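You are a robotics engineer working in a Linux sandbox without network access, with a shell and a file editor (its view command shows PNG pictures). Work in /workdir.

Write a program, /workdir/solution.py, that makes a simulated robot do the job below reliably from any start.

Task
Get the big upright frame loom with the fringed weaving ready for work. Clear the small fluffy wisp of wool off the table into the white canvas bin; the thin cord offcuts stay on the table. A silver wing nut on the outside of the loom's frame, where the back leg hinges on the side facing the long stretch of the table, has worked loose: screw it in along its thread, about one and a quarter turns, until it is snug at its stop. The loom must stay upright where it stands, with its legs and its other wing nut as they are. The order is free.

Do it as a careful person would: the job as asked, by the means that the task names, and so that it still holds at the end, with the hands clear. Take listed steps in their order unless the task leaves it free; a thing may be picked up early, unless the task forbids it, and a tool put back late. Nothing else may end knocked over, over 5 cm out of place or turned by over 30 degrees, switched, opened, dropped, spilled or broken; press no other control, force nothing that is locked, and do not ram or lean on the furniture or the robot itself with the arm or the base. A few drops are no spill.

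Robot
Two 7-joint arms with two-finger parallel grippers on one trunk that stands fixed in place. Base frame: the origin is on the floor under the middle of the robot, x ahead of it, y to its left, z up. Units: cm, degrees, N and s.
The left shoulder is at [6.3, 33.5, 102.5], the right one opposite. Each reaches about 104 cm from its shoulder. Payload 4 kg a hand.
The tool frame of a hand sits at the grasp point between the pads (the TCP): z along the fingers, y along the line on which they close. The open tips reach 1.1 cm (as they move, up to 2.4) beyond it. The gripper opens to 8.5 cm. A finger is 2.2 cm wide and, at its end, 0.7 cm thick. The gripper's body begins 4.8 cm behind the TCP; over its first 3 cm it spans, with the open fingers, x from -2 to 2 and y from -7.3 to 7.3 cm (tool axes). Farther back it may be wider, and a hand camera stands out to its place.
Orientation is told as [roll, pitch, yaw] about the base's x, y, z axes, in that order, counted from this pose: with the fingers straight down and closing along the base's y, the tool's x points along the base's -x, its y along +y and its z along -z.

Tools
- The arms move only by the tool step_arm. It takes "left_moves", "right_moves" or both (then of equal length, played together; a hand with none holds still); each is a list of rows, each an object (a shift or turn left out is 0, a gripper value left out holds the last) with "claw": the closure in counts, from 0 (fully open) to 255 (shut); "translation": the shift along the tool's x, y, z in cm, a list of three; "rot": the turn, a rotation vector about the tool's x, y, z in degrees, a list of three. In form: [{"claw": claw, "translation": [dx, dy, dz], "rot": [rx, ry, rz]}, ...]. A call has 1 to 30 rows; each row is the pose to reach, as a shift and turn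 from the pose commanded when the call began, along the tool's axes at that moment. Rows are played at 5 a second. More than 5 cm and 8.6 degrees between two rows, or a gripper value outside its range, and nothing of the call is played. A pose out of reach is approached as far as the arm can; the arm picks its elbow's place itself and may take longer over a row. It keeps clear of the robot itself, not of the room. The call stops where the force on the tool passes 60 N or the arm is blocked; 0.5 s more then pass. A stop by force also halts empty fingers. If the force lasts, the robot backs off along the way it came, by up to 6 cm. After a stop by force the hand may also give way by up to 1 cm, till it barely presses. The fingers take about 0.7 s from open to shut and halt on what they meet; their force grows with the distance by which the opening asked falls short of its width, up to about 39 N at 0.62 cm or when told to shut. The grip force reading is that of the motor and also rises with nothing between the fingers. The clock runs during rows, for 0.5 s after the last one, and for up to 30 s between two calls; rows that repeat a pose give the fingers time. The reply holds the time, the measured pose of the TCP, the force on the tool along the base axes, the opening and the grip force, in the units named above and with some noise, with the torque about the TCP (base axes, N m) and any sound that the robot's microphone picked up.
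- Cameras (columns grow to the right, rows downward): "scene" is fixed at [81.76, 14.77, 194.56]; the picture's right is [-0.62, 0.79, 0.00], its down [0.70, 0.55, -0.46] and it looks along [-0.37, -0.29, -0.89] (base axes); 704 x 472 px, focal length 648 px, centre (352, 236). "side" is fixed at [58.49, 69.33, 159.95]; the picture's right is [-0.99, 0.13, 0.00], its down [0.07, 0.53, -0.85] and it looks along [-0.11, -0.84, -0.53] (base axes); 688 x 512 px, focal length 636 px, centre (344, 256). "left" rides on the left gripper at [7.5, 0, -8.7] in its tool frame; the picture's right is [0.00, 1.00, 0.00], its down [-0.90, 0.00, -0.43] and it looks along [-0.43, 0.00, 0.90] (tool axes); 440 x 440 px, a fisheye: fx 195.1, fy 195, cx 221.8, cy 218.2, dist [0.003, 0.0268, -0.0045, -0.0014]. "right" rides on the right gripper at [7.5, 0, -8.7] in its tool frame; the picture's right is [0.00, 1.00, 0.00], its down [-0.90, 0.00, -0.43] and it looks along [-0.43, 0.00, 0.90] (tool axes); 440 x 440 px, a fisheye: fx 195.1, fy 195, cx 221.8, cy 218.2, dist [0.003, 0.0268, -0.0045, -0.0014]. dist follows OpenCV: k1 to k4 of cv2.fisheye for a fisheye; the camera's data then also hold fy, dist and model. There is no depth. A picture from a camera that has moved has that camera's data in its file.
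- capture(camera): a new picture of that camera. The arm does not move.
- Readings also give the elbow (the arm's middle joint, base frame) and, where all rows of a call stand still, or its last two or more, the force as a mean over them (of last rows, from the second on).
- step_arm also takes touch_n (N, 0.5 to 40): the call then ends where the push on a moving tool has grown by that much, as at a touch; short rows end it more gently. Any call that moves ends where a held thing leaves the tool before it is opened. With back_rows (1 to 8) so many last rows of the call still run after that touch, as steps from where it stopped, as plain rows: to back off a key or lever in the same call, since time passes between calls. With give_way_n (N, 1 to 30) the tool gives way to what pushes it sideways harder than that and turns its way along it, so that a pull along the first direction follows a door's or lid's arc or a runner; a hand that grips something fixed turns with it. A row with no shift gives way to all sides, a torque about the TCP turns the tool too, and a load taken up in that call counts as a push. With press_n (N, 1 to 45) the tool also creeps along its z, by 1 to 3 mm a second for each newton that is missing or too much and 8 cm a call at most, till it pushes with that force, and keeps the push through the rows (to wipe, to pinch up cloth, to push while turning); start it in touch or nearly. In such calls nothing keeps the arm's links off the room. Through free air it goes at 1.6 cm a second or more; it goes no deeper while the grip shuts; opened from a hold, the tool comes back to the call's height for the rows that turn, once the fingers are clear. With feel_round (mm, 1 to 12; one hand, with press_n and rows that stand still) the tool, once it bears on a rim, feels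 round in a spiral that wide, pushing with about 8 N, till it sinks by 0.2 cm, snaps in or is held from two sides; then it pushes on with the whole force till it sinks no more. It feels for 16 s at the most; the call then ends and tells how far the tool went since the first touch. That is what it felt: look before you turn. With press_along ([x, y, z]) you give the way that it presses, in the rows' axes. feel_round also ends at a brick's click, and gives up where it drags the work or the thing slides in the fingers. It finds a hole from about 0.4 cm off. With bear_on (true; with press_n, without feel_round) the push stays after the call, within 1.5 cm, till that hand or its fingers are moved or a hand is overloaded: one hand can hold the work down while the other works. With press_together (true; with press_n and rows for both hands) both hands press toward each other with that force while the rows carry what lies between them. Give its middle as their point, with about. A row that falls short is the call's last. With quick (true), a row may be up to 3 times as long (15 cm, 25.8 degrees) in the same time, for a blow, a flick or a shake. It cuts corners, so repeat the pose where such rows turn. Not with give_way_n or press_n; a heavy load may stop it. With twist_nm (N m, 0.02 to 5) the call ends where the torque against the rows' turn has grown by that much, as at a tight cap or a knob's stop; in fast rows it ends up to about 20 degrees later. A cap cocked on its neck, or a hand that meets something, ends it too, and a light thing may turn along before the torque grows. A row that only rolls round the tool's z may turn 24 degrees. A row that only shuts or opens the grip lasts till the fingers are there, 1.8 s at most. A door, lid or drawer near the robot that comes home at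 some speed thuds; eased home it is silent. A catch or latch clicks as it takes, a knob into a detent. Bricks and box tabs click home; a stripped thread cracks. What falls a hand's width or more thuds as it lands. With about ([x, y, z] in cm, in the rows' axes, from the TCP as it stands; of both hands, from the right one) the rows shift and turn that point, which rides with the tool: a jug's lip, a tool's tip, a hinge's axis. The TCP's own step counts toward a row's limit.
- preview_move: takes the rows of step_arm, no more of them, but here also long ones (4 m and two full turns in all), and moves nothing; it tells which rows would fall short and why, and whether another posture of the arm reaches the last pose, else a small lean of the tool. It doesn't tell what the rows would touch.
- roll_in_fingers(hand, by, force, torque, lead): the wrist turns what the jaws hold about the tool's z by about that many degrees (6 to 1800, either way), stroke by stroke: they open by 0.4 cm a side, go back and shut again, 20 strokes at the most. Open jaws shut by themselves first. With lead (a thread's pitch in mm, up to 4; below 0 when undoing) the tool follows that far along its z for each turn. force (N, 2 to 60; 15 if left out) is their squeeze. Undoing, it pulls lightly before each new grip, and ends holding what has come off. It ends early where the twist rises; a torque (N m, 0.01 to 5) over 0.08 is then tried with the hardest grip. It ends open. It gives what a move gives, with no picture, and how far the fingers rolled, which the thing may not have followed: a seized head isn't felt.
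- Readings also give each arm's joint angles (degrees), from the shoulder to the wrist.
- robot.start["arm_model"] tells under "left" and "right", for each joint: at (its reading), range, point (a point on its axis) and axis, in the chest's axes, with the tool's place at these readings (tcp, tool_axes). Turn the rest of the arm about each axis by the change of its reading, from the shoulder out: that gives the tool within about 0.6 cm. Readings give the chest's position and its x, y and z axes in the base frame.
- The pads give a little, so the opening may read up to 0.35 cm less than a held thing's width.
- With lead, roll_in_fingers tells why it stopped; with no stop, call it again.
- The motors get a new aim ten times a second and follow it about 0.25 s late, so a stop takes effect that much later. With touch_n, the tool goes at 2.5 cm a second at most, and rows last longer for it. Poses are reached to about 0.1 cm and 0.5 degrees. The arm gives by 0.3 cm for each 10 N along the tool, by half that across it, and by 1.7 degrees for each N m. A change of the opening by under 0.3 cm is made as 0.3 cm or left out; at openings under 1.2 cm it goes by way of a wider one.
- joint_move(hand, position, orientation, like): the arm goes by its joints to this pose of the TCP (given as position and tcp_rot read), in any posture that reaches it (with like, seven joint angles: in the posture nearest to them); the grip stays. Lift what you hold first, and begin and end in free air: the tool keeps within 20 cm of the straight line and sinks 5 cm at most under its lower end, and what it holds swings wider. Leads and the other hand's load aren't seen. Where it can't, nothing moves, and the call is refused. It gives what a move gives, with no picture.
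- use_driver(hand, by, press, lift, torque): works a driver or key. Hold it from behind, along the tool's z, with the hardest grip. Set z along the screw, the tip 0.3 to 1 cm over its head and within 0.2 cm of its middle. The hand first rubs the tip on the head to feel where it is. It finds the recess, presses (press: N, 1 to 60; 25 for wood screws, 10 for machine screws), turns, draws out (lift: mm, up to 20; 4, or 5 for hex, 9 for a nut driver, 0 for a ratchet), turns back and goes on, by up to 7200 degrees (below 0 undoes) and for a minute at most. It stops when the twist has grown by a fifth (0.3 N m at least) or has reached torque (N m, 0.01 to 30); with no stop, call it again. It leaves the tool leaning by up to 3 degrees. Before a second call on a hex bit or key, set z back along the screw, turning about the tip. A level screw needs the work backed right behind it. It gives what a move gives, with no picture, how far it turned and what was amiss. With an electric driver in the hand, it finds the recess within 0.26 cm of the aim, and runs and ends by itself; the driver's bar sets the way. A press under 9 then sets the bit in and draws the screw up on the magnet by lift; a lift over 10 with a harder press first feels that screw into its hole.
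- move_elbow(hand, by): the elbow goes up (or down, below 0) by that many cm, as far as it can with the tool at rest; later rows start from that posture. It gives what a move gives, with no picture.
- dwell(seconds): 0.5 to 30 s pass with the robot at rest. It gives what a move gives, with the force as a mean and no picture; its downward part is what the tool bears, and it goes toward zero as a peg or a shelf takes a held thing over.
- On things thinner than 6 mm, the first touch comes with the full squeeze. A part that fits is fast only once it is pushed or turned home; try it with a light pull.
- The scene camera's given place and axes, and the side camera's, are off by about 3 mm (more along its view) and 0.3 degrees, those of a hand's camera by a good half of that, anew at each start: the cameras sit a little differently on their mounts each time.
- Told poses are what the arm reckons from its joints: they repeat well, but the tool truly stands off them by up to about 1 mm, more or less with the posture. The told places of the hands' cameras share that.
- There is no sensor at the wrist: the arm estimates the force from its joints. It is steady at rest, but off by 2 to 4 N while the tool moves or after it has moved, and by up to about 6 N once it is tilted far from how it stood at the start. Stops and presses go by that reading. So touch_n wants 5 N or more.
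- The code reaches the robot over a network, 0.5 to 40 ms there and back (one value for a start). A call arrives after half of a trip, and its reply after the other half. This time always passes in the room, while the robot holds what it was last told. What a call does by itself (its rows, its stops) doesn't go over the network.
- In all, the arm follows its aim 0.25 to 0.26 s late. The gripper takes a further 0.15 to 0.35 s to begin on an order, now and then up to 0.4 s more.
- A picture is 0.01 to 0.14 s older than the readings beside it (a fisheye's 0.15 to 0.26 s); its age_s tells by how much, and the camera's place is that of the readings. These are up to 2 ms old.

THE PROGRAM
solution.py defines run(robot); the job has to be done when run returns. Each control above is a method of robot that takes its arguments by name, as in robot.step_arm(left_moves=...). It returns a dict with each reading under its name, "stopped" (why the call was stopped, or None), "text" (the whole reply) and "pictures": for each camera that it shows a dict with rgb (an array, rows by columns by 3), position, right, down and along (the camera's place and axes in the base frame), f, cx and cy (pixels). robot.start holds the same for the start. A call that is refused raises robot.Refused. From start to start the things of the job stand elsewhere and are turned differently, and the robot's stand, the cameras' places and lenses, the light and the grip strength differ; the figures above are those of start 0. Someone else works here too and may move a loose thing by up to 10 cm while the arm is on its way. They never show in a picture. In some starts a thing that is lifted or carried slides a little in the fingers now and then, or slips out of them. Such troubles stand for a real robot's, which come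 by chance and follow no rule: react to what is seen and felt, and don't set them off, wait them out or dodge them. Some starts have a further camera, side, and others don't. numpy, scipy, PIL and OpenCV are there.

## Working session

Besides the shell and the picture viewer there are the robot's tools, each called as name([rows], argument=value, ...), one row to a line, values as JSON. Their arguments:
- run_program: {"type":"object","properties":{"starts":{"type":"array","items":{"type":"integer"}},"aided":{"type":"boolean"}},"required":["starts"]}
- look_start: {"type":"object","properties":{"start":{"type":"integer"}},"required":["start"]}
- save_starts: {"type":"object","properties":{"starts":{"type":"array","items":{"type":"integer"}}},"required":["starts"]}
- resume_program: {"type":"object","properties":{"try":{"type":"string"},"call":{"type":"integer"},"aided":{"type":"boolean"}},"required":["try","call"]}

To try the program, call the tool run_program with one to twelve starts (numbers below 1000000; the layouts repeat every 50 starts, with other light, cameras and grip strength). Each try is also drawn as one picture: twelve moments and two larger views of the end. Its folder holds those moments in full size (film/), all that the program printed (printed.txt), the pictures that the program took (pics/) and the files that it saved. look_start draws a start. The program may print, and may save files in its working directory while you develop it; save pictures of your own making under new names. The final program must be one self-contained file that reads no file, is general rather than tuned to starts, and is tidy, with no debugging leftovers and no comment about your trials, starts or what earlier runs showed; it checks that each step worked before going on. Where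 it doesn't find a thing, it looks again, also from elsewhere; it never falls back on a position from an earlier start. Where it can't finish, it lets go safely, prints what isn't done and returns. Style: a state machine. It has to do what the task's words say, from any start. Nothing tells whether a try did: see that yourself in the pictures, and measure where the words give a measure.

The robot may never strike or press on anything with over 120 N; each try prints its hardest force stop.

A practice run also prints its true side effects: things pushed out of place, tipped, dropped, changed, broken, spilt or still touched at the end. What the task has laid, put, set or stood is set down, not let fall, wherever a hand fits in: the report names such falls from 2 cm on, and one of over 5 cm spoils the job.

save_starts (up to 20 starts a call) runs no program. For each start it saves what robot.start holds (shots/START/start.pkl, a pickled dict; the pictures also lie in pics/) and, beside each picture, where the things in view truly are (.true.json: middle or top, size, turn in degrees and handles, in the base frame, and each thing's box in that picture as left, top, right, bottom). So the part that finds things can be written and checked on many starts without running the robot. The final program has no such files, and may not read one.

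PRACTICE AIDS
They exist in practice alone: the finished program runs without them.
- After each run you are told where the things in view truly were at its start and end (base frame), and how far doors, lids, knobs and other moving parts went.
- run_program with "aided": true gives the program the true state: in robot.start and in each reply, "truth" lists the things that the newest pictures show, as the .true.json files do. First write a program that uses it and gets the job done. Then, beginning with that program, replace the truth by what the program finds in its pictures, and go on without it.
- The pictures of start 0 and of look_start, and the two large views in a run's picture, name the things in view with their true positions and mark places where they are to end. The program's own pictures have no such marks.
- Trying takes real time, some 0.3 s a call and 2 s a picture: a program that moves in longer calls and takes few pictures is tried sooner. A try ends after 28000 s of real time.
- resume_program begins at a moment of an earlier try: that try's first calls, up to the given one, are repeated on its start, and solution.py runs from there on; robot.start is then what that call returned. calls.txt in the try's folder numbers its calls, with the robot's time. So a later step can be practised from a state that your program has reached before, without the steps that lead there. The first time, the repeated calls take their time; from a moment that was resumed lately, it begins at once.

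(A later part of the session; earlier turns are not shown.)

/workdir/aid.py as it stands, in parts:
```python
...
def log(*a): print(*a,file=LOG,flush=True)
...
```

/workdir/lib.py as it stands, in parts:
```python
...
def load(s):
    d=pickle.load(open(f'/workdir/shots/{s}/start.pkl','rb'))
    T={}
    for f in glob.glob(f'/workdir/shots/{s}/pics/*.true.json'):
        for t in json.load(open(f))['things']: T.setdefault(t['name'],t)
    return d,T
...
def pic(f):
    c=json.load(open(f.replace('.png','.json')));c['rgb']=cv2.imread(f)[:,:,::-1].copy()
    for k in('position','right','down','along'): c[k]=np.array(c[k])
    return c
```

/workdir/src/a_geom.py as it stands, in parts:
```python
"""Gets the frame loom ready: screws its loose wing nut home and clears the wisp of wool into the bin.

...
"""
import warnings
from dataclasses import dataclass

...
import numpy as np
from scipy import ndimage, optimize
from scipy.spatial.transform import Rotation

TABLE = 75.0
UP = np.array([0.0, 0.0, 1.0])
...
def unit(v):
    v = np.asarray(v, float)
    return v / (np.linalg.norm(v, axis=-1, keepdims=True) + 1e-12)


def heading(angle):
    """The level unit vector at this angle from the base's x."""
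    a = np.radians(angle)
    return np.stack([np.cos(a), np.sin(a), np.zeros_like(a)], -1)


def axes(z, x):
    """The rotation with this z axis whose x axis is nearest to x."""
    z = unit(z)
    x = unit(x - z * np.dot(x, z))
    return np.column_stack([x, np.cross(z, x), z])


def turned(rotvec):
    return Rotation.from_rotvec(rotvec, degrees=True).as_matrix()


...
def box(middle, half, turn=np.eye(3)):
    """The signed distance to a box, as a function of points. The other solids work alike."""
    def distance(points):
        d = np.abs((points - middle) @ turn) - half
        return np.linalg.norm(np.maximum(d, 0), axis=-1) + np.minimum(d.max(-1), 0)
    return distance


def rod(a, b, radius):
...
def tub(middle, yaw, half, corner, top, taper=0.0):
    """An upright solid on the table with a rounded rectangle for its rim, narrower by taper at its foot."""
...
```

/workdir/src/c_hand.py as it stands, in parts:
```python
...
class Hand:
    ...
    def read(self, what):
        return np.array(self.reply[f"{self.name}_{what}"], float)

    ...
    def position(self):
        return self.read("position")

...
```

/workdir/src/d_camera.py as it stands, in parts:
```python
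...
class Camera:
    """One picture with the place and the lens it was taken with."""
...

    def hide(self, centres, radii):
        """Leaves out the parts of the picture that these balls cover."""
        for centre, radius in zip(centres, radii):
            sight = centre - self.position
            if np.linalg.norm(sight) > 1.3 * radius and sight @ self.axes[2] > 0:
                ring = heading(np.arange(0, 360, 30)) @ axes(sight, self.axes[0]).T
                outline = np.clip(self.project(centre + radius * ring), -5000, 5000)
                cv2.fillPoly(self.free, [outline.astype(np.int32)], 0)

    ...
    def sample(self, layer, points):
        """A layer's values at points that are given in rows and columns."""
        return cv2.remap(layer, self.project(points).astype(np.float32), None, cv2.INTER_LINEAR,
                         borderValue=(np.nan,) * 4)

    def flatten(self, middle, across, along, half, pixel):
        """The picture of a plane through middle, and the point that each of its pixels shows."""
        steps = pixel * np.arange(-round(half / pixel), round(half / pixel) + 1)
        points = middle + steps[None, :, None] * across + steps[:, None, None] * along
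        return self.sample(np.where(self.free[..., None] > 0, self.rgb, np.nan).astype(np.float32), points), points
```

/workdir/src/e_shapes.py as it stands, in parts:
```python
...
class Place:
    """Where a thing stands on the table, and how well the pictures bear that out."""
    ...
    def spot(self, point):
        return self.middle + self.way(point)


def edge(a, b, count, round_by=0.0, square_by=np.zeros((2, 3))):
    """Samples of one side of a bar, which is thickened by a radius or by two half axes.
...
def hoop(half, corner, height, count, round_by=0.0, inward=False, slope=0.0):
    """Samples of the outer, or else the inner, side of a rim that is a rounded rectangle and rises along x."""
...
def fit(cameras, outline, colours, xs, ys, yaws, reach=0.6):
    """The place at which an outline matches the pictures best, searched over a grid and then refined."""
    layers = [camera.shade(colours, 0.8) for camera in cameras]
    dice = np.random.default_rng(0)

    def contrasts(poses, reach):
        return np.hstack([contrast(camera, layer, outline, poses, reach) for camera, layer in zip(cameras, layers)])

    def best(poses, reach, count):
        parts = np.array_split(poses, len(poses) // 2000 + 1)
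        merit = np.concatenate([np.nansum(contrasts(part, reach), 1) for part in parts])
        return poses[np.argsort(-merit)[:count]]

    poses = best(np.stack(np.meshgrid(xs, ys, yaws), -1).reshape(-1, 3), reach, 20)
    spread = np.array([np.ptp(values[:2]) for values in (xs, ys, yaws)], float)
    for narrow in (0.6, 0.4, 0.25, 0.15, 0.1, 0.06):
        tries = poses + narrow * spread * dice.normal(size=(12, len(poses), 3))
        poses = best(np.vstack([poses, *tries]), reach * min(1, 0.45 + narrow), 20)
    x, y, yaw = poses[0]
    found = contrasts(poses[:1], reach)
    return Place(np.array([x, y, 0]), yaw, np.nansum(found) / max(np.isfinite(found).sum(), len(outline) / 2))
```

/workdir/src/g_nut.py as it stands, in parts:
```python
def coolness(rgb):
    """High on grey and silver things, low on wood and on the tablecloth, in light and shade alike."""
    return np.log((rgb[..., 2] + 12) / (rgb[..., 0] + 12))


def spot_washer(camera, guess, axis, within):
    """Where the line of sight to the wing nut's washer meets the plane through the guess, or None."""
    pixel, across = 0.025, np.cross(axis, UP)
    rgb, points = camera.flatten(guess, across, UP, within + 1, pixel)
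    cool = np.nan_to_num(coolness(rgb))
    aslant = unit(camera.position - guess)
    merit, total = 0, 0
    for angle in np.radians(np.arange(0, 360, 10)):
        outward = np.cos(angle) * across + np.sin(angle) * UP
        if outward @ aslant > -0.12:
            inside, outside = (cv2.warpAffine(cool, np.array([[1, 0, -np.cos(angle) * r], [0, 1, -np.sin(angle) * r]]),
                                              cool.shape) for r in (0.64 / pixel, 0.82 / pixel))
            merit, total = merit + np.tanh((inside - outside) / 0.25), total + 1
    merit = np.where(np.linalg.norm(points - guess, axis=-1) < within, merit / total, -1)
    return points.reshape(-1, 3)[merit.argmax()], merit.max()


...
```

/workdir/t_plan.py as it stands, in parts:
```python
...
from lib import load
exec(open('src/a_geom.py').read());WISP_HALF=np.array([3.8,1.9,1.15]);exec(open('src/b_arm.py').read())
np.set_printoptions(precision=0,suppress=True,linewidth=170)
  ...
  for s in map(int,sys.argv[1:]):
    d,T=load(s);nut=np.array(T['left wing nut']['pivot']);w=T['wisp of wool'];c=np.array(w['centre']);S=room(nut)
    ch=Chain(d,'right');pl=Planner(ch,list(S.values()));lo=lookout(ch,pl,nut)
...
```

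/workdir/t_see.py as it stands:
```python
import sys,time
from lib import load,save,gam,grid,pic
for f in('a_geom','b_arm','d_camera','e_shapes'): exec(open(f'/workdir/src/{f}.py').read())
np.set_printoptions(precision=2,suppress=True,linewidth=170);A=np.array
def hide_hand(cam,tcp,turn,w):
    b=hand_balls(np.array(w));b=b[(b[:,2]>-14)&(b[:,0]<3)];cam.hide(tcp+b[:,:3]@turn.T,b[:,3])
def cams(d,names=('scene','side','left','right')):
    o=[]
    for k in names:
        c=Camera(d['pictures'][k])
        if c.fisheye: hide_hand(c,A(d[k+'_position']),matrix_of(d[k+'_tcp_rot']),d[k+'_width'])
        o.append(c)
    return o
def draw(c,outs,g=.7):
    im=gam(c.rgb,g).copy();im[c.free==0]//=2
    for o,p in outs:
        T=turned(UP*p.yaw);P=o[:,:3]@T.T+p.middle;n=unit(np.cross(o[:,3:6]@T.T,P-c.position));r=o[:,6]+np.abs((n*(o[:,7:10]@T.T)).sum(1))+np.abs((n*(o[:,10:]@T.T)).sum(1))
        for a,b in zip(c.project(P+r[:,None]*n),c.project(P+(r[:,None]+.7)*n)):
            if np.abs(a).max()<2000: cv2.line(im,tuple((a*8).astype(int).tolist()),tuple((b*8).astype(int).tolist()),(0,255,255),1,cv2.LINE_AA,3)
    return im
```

View /tmp/a.png

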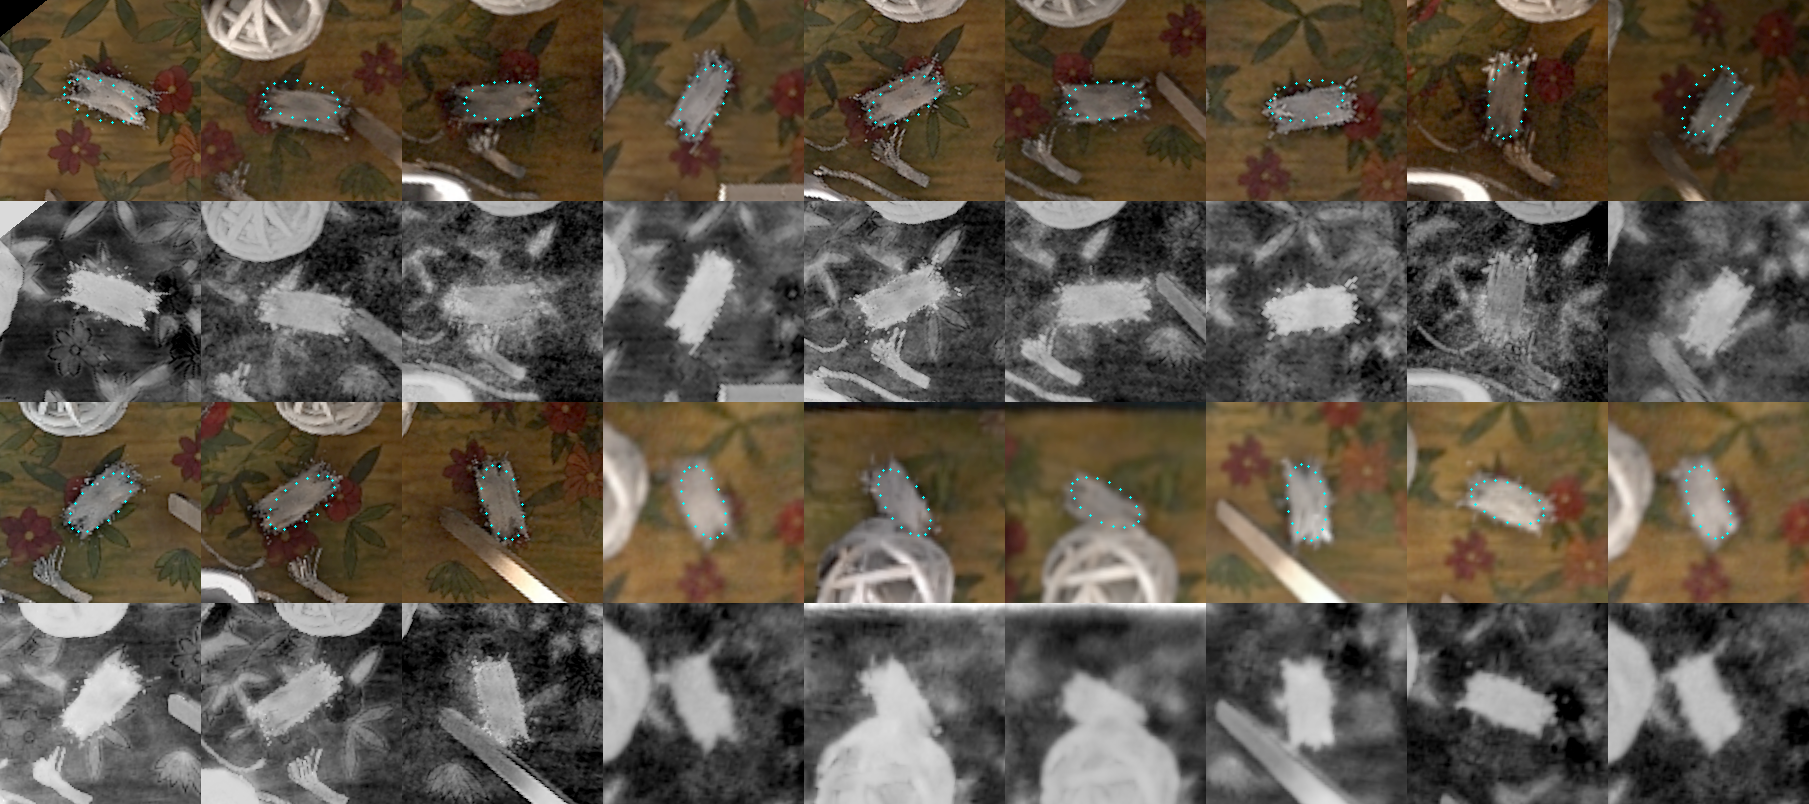

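```bash
cd /workdir; python3 - <<'E'
s=open('src/d_camera.py').read()
s=s.replace('''    def hide(self, centres, radii):''','''    def rays(self, pixels):
        flat = (pixels - self.centre) / self.focal
        ahead = np.ones(flat.shape[:-1])
        if self.fisheye:
            angles, aside = np.linspace(1e-4, 1.5, 150), np.linalg.norm(flat, axis=-1) + 1e-9
            ahead = aside / np.tan(np.interp(aside, angles * np.polyval(self.bend, angles ** 2), angles))
        return unit(np.concatenate([flat, ahead[..., None]], -1) @ self.axes)

    def without(self, solids, coarse=3):
        """A copy that leaves out the parts of the picture that show these solids, or nothing of the table."""
        rows, columns = self.free.shape
        pixels = np.stack(np.meshgrid(np.arange(0, columns, coarse), np.arange(0, rows, coarse)), -1) + coarse // 2
        rays = self.rays(pixels)
        depth = np.minimum((TABLE + 1 - self.position[2]) / np.minimum(rays[..., 2], -1e-3), 200)
        gone, clear = np.zeros(depth.shape), np.ones(depth.shape, bool)
        for _ in range(60):
            going = clear & (gone < depth)
            gap = least_gap(solids, self.position + gone[going, None] * rays[going])
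            gone[going] += np.maximum(gap, 0.6)
            clear[going] = gap > 0.3
        other = copy.copy(self)
        other.free = self.free * np.kron(clear, np.ones((coarse, coarse), np.uint8))[:rows, :columns]
        return other

    def hide(self, centres, radii):''')
open('src/d_camera.py','w').write(s)
s=open('src/a_geom.py').read()
s=s.replace("import warnings\n","import copy\nimport warnings\n").replace("from scipy import ndimage, optimize\n","")
s+='''

def least_gap(solids, points):
    return np.min([solid(points) for solid in solids], 0)
'''
open('src/a_geom.py','w').write(s)
E
cat > src/f_things.py <<'E'


# ---------------------------------------------------------------- the things on the table

LEFT = np.array([0.0, 1.0, 0.0])
LEAN = turned(24 * LEFT) @ UP
FRONT = np.cross(LEAN, LEFT)
LEG = turned(-24 * LEFT) @ -UP
HINGE = 112.8 * UP
GREY, BLUE = (0.4, 0.4, 0.2), (0.0, 0.0, 1.0)


def on_loom(up, left, front=0.0):
    """A point of the loom, from its left wing nut: along the frame, sideways and out of the frame's plane."""
    return HINGE + up * LEAN + left * LEFT + front * FRONT


def loom_solids(place):
    frame, legs = axes(place.way(LEAN), place.way(FRONT)), axes(place.way(LEG), UP)
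    return [box(place.spot(on_loom(-11.5, -23.2)), [1.9, 22.3, 30], frame),
            box(place.spot(on_loom(-20, -23.2, 2)), [3, 19, 21], frame),
            rod(place.spot(HINGE), place.spot(HINGE + 1.2 * LEFT), 1.5),
            *(box(place.spot(on_loom(0, side) + 20 * LEG), [0.9, 0.6, 21.4], legs) for side in (-0.6, -45.8))]


def ball_solids(radius, height):
    return lambda place: [rod(place.spot(height * UP), place.spot(height * UP), radius)]


def tub_solids(off, half, corner, top, taper=0.0):
    return lambda place: [tub(place.spot(np.r_[off, 0]), place.yaw, np.array(half), corner, top, taper)]


@dataclass
class Kind:
    """What a kind of thing looks like, how finely it has to be searched for, and what room it takes."""
    outline: np.ndarray
    colours: tuple
    reach: float
    yaws: tuple
    least_match: float
    solids: callable = None

    def find(self, cameras, around, within):
        """Its place in a square of the table, or None."""
        xs, ys = (middle + np.arange(-half, half + 0.01, 1.6 * self.reach)
                  for middle, half in zip(around, np.broadcast_to(within, 2)))
        place = fit(cameras, self.outline, self.colours, xs, ys, np.array(self.yaws, float), self.reach)
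        return place if place.match >= self.least_match else None


KINDS = {
    "loom": Kind(np.vstack([
        bar(on_loom(0, -0.6) + 4 * LEG, on_loom(0, -0.6) + 40 * LEG, 10,
            square_by=[0.6 * LEFT, 0.9 * np.cross(LEG, LEFT)]),
        edge(on_loom(-38, -2.2), on_loom(16, -2.2), 14, square_by=[LEFT, 1.8 * FRONT]),
        edge(on_loom(17.75, -1.5), on_loom(17.75, -44), 10, square_by=[0.75 * LEAN, 1.9 * FRONT])]),
        GREY, 0.7, range(-20, 21, 4), 0.42, loom_solids),
    "bin": Kind(hoop([9.1, 11.7], 3.3, 95.2, 32, round_by=0.5, inward=True, slope=0.2),
                BLUE, 0.8, range(-40, 41, 20), 0.42, tub_solids([0.8, 0.2], [10.9, 13.1], 3, 98)),
    "rope ball": Kind(hoop(0.01, 0.01, 80.9, 20, round_by=6.0), BLUE, 0.8, [0], 0.55, ball_solids(6.0, 80.7)),
    "spool": Kind(np.vstack([hoop(0.01, 0.01, 87.3, 16, round_by=4.35), hoop(0.85, 0.85, 90, 6, inward=True)]),
                  BLUE, 0.6, [0], 0.45, tub_solids([0, 0], 4.1, 4.1, 90)),
    "round basket": Kind(hoop([18.2, 19.1], 18.2, 99.6, 36, round_by=1.9, inward=True, slope=0.05),
                         GREY, 1.0, [0], 0.4, tub_solids([1.2, -0.2], 20, 20, 112)),
    "square basket": Kind(hoop([16.5, 23.5], 6.0, 97.0, 44, round_by=0.55, inward=True),
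                          GREY, 0.9, [-10, 0, 10], 0.3, tub_solids([0.8, 0.7], [17.5, 23.5], 3, 98.5, 5.5)),
}
YARN = Kind(hoop(0.01, 0.01, 91.8, 20, round_by=3.2), BLUE, 0.5, [0], 0.3, ball_solids(3.3, 91.8))
WISP = Kind(hoop([4.0, 2.0], 1.2, TABLE + 1.2, 28), BLUE, 0.8, range(0, 180, 20), 0.55)
WISP_HALF = np.array([3.8, 1.9, 1.15])

HOLD = on_loom(10, -44.2, 1.8)
FAR_BAR = Kind(np.vstack([bar(on_loom(4, -44.2, 1.8), on_loom(16, -44.2, 1.8), 12, round_by=1.0),
                          edge(on_loom(18.55, -42.4, 2), on_loom(18.55, -45.6, 2), 8)]) - np.r_[HOLD[:2], [0] * 11],
               GREY, 0.2, [0], 0.6)
E
cat > /tmp/q.py <<'E'
import sys;sys.path.insert(0,'/workdir')
from t_see import *
import glob
for f in('f_things','g_nut'): exec(open(f'src/{f}.py').read())
REF={'loom':[0,0],'bin':[-5.1,31.9],'rope ball':[27.1,10.4],'spool':[-13.8,12],'round basket':[29,41],'square basket':[30,-39.5]}
L=[(s,Camera(load(s)[0]['pictures']['scene'])) for s in range(40)]
for d,s in(('017_start22',22),('017_start23',23),('017_start5',5),('017_start19',19),('014_start0',0),('014_start22',22)):
    fs=sorted(glob.glob(f'runs/{d}/pics/0*_right.png'));c=Camera(pic(fs[1]));Rm=axes([.5,-.05,-.85],UP);hide_hand(c,c.position-Rm@[7.5,0,-8.7],Rm,8.5);L.append((s,c))
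for s,cam in L[int(sys.argv[1])::2]:
    d,T=load(s);n=A(T['left wing nut']['pivot'])*[1,1,0];w=T['wisp of wool']
    S=[x for k,p in REF.items() for x in KINDS[k].solids(Place(n+[*p,0],0))]
    t=time.time();c=cam.without(S);t1=time.time()-t;WISP.least_match=0
    p=WISP.find([c],n[:2]+[12,10],[36,40]);t2=time.time()-t
    c2=copy.copy(c);c2.free=c.free.copy();c2.hide([A(w['centre'])],[5.]);p2=WISP.find([c2],n[:2]+[12,10],[36,40])
    print('%2d'%s,'F' if cam.fisheye else '',(p.middle-w['centre'])[:2].round(1),'%.0f m%.2f'%((p.yaw-w['yaw']+90)%180-90,p.match),'2nd',(p2.middle-n)[:2].round(),'%.2f'%p2.match,'%.1f %.1fs'%(t1,t2) if s<2 else '',flush=True)
E
export OMP_NUM_THREADS=1; (python3 /tmp/q.py 0 > /tmp/o0 & python3 /tmp/q.py 1 > /tmp/o1; wait); paste /tmp/o0 /tmp/o1 | sed 's/  */ /g'
```

```text
 0 [ 0.5 -0.8] 1 m0.94 2nd [ 7. 11.] 0.36 0.2 0.4s	 1 [-0.2 -0.3] 3 m0.95 2nd [-24. 24.] 0.65 0.2 0.4s
 2 [-0.2 -0.8] 4 m0.94 2nd [-22. 20.] 0.72 	 3 [-1. 0.] -3 m0.97 2nd [-23. 32.] 0.56 
 4 [ 0.3 -1. ] 1 m0.96 2nd [ 3. 11.] 0.55 	 5 [ 0.5 -0. ] -1 m0.97 2nd [ 5. 14.] 0.56 
 6 [-0.1 0.5] -2 m0.85 2nd [-23. 20.] 0.63 	 7 [-0.4 -0.2] -1 m0.98 2nd [-23. 24.] 0.79 
 8 [0.1 0. ] 0 m0.98 2nd [-24. 20.] 0.63 	 9 [0.5 0.1] -1 m0.96 2nd [-24. 13.] 0.59 
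10 [-0.8 0.2] 0 m0.95 2nd [-23. 13.] 0.65 	11 [ 0.3 -0.1] 2 m0.91 2nd [-25. 24.] 0.77 
12 [ 0.6 -0. ] 0 m0.92 2nd [-1. 7.] 0.36 	13 [0.5 0.1] -1 m0.97 2nd [-1. 7.] 0.38 
14 [ 0.4 -0.1] -2 m0.97 2nd [-22. 47.] 0.39 	15 [ 0.2 -0. ] 1 m0.96 2nd [-24. 13.] 0.66 
16 [-0.3 -0.5] 1 m0.93 2nd [ 4. 14.] 0.58 	17 [ 0.3 -0.2] -6 m0.96 2nd [-22. 13.] 0.59 
18 [ 0.2 -0.7] 0 m0.94 2nd [ 6. 11.] 0.50 	19 [-0.2 -0.1] -3 m0.92 2nd [-22. 21.] 0.68 
20 [-0.1 0.1] -1 m0.96 2nd [ 6. 12.] 0.39 	21 [ 0.3 -0. ] 0 m0.98 2nd [ 9. 10.] 0.50 
22 [-0.7 -0.6] 1 m0.98 2nd [ 4. 15.] 0.79 	23 [0.5 0.2] 0 m0.90 2nd [-22. 13.] 0.72 
24 [-0.9 -0.5] -1 m0.98 2nd [ 6. 11.] 0.32 	25 [-0.1 0.3] 6 m0.96 2nd [-23. 35.] 0.53 
26 [-0.8 -0.6] -2 m0.95 2nd [ 5. 10.] 0.46 	27 [ 0. -0.7] 5 m0.93 2nd [-19. 19.] 0.61 
28 [0.2 0.1] -3 m0.97 2nd [ 7. 12.] 0.42 	29 [0.9 0.2] 4 m0.92 2nd [-23. 15.] 0.63 
30 [-0.3 0.4] -2 m0.97 2nd [ 28. -11.] 0.49 	31 [-1.3 -0.9] -1 m0.96 2nd [-24. 15.] 0.63 
32 [-0.3 -0.3] -2 m0.96 2nd [-23. 13.] 0.62 	33 [0.5 0.4] 3 m0.96 2nd [-22. 34.] 0.51 
34 [-0.2 -1. ] -1 m0.92 2nd [ 3. 11.] 0.55 	35 [ 0.5 -0.3] 0 m0.96 2nd [-22. 13.] 0.68 
36 [ 1.1 -0. ] 2 m0.95 2nd [-25. 24.] 0.55 	37 [-0.5 -0.1] -1 m0.92 2nd [-2. 7.] 0.47 
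38 [-0.2 -0.7] -1 m0.95 2nd [-24. 21.] 0.55 	39 [0.5 0.3] -0 m0.98 2nd [-23. 14.] 0.55 
22 F [0.4 0.4] -2 m0.95 2nd [ 5. 16.] 0.76 	23 F [0.2 0.6] 4 m0.95 2nd [ 6. 12.] 0.50 
 5 F [-33.4 4.1] 4 m0.58 2nd [ 4. 14.] 0.59 	19 F [ 0.1 -0.2] 1 m0.96 2nd [ 5. 14.] 0.58 
 0 F [0.1 0.1] -1 m0.97 2nd [ 5. 15.] 0.76 0.1 0.4s	22 F [0.3 0.4] 4 m0.97 2nd [ 5. 16.] 0.79 
```

```bash
cd /workdir; cat > src/g_spot.py <<'E'


def coolness(rgb):
    """High on grey and silver things, low on wood and on the tablecloth, in light and shade alike."""
    return np.log((rgb[..., 2] + 12) / (rgb[..., 0] + 12))


def spot_washer(camera, guess, axis, within):
    """Where the line of sight to the wing nut's washer meets the plane through the guess, or None."""
    pixel, across = 0.025, np.cross(axis, UP)
    rgb, points = camera.flatten(guess, across, UP, within + 1, pixel)
    cool = np.nan_to_num(coolness(rgb))
    steps = []
    for x, y, _ in heading(np.arange(0, 360, 10)):
        if (x * across + y * UP) @ unit(camera.position - guess) > -0.12:
            inside, outside = (cv2.warpAffine(cool, np.array([[1, 0, -x * radius], [0, 1, -y * radius]]), cool.shape)
                               for radius in (0.64 / pixel, 0.82 / pixel))
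            steps.append(np.tanh((inside - outside) / 0.25))
    merit = np.where(np.linalg.norm(points - guess, axis=-1) < within, np.mean(steps, 0), -1)
    return points.reshape(-1, 3)[merit.argmax()] if merit.max() > 0.22 else None


def spot_wings(sightings, axis):
    """The wings' direction as a turn about the nut's axis from the upright, from views along that axis."""
    angles = np.arange(0, 180, 2.0)
    outward = turned(angles[:, None] * axis) @ UP
    sideways = np.cross(axis, outward)[:, None]
    wings = np.r_[np.linspace(0.8, 1.25, 6), -np.linspace(0.8, 1.25, 6)][:, None] * outward[:, None]
    merit = 0
    for camera, washer in sightings:
        shades, middle = np.log(camera.rgb.astype(np.float32) + 12), washer + 1.2 * unit(camera.position - washer)
        ridges = []
        for shift in (-0.1, -0.05, 0, 0.05, 0.1):
            on, left, right = (camera.sample(shades, middle + wings + (shift + side) * sideways)
                               for side in (0, 0.24, -0.24))
            ridges.append(np.tanh(np.sqrt(np.maximum((on - left) * (on - right), 0)) / 0.2).mean((1, 2)))
        merit = merit + np.max(ridges, 0)
    return angles[np.argmax(merit)]


@dataclass
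class Wisp(Place):
    """The wisp's place, with the spots around it where cords or other pale things lie."""
    litter: np.ndarray = None


def spot_wisp(camera, around, within):
    """The wisp on the table, or None. It is pale all through, which a bunch of cords is not."""
    camera = camera.copy()
    for _ in range(3):
        place = WISP.find([camera], around, within)
        if place is None:
            return None
        middle = place.middle + (TABLE + WISP_HALF[2]) * UP
        rgb, points = camera.flatten(middle - 0.5 * UP, heading(place.yaw), heading(place.yaw + 90), 8, 0.4)
        blue, off = np.log(rgb[..., 2] + 6), np.abs((points - middle) @ turned(UP * place.yaw))
        core, beyond = (off[..., 0] < 3) & (off[..., 1] < 1.3), (off[..., 0] > 5) | (off[..., 1] > 2.7)
        if np.isfinite(blue[core]).mean() > 0.6:
            cloth = np.nanmedian(blue[beyond])
            paleness = (blue - cloth) / max(np.nanmedian(blue[core]) - cloth, 0.5)
            if np.nanpercentile(paleness[core], 8) > 0.55:
                return Wisp(middle, place.yaw, place.match, points[beyond & (paleness > 0.5)])
        camera.hide([middle], [2.5])
    return None
E
rm src/g_nut.py; python3 - <<'E'
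s=open('src/d_camera.py').read()
s=s.replace('''        other = copy.copy(self)
        other.free = self.free * np.kron(clear, np.ones((coarse, coarse), np.uint8))[:rows, :columns]
        return other
''','''        other = self.copy()
        other.free *= np.kron(clear, np.ones((coarse, coarse), np.uint8))[:rows, :columns]
        return other

    def copy(self):
        return copy.deepcopy(self)
''')
open('src/d_camera.py','w').write(s)
s=open('src/e_shapes.py').read()
s=s.replace("len(outline) / 2))","0.7 * len(outline)))")
open('src/e_shapes.py','w').write(s)
E
cat > /tmp/q.py <<'E'
import sys;sys.path.insert(0,'/workdir')
from t_see import *
import glob
for f in('f_things','g_spot'): exec(open(f'src/{f}.py').read())
REF={'loom':[0,0],'bin':[-5.1,31.9],'rope ball':[27.1,10.4],'spool':[-13.8,12],'round basket':[29,41],'square basket':[30,-39.5]}
L=[(s,Camera(load(s)[0]['pictures']['scene'])) for s in range(40)]
for d,s in(('017_start22',22),('017_start23',23),('017_start5',5),('017_start19',19),('014_start0',0),('014_start22',22)):
    fs=sorted(glob.glob(f'runs/{d}/pics/0*_right.png'));c=Camera(pic(fs[1]));Rm=axes([.5,-.05,-.85],UP);hide_hand(c,c.position-Rm@[7.5,0,-8.7],Rm,8.5);L.append((s,c))
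for s,cam in L[int(sys.argv[1])::2]:
    d,T=load(s);n=A(T['left wing nut']['pivot'])*[1,1,0];w=T['wisp of wool']
    S=[x for k,p in REF.items() for x in KINDS[k].solids(Place(n+[*p,0],0))]
    c=cam.without(S);p=spot_wisp(c,n[:2]+[16,10],[31,40])
    c2=c.copy();c2.hide([A(w['centre'])],[5.]);p2=spot_wisp(c2,n[:2]+[16,10],[31,40])
    print('%2d'%s,'F' if cam.fisheye else '',p and '%s m%.2f lit %d'%((p.middle-w['centre'])[:2].round(1),p.match,len(p.litter)),'2nd',p2 and ((p2.middle-n)[:2].round(),'%.2f'%p2.match),flush=True)
E
export OMP_NUM_THREADS=1; (python3 /tmp/q.py 0 > /tmp/o0 & python3 /tmp/q.py 1 > /tmp/o1; wait); paste /tmp/o0 /tmp/o1 | sed 's/  */ /g'
```

```text
 0 [ 0.5 -0.7] m0.93 lit 2 2nd None	 1 [-0.2 -0.3] m0.95 lit 3 2nd None
 2 [-0.3 -0.6] m0.93 lit 14 2nd None	 3 [-1. -0.] m0.97 lit 52 2nd None
 4 [ 0.3 -0.9] m0.96 lit 21 2nd None	 5 [ 0.5 -0.1] m0.97 lit 2 2nd None
 6 [-0.1 0.5] m0.85 lit 73 2nd None	 7 [-0.4 -0.2] m0.98 lit 6 2nd None
 8 [0.2 0.1] m0.98 lit 2 2nd None	 9 [0.6 0.1] m0.96 lit 16 2nd None
10 [-0.8 0.2] m0.96 lit 4 2nd None	11 [ 0.3 -0.1] m0.90 lit 2 2nd None
12 [ 0.6 -0. ] m0.93 lit 1 2nd None	13 [0.5 0. ] m0.97 lit 63 2nd None
14 [ 0.4 -0.1] m0.97 lit 3 2nd None	15 [0.1 0. ] m0.96 lit 2 2nd None
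16 [-0.3 -0.5] m0.94 lit 1 2nd None	17 [ 0.5 -0.1] m0.96 lit 1 2nd None
18 [ 0.2 -0.7] m0.94 lit 0 2nd None	19 [-0.2 -0.1] m0.91 lit 2 2nd None
20 [-0.1 0. ] m0.96 lit 74 2nd None	21 [0.3 0. ] m0.85 lit 1 2nd None
22 [-0.7 -0.6] m0.98 lit 13 2nd None	23 [ 0.3 -0.4] m0.94 lit 3 2nd None
24 [-0.9 -0.6] m0.98 lit 1 2nd None	25 [-0.1 0.3] m0.96 lit 7 2nd None
26 [-0.8 -0.6] m0.95 lit 4 2nd None	27 [ 0.4 -0.4] m0.93 lit 4 2nd None
28 [0.2 0.1] m0.97 lit 3 2nd None	29 [0.9 0.2] m0.92 lit 127 2nd None
30 [-0.3 0.4] m0.97 lit 8 2nd None	31 [-1.4 -0.9] m0.96 lit 1 2nd None
32 [-0.4 -0.3] m0.96 lit 8 2nd None	33 [0.5 0.4] m0.96 lit 2 2nd None
34 [-0.2 -0.9] m0.92 lit 1 2nd None	35 [ 0.5 -0.2] m0.96 lit 14 2nd None
36 [ 1.1 -0. ] m0.95 lit 21 2nd None	37 [-0.6 -0.1] m0.92 lit 2 2nd None
38 [-0.1 -0.6] m0.93 lit 0 2nd None	39 [0.5 0.3] m0.98 lit 50 2nd None
22 F [0.4 0.4] m0.95 lit 0 2nd None	23 F [0.8 0.7] m0.92 lit 3 2nd None
 5 F None 2nd None	19 F [ 0.1 -0.2] m0.96 lit 0 2nd None
 0 F [0.1 0.1] m0.97 lit 1 2nd None	22 F [0.3 0.4] m0.97 lit 0 2nd None
```

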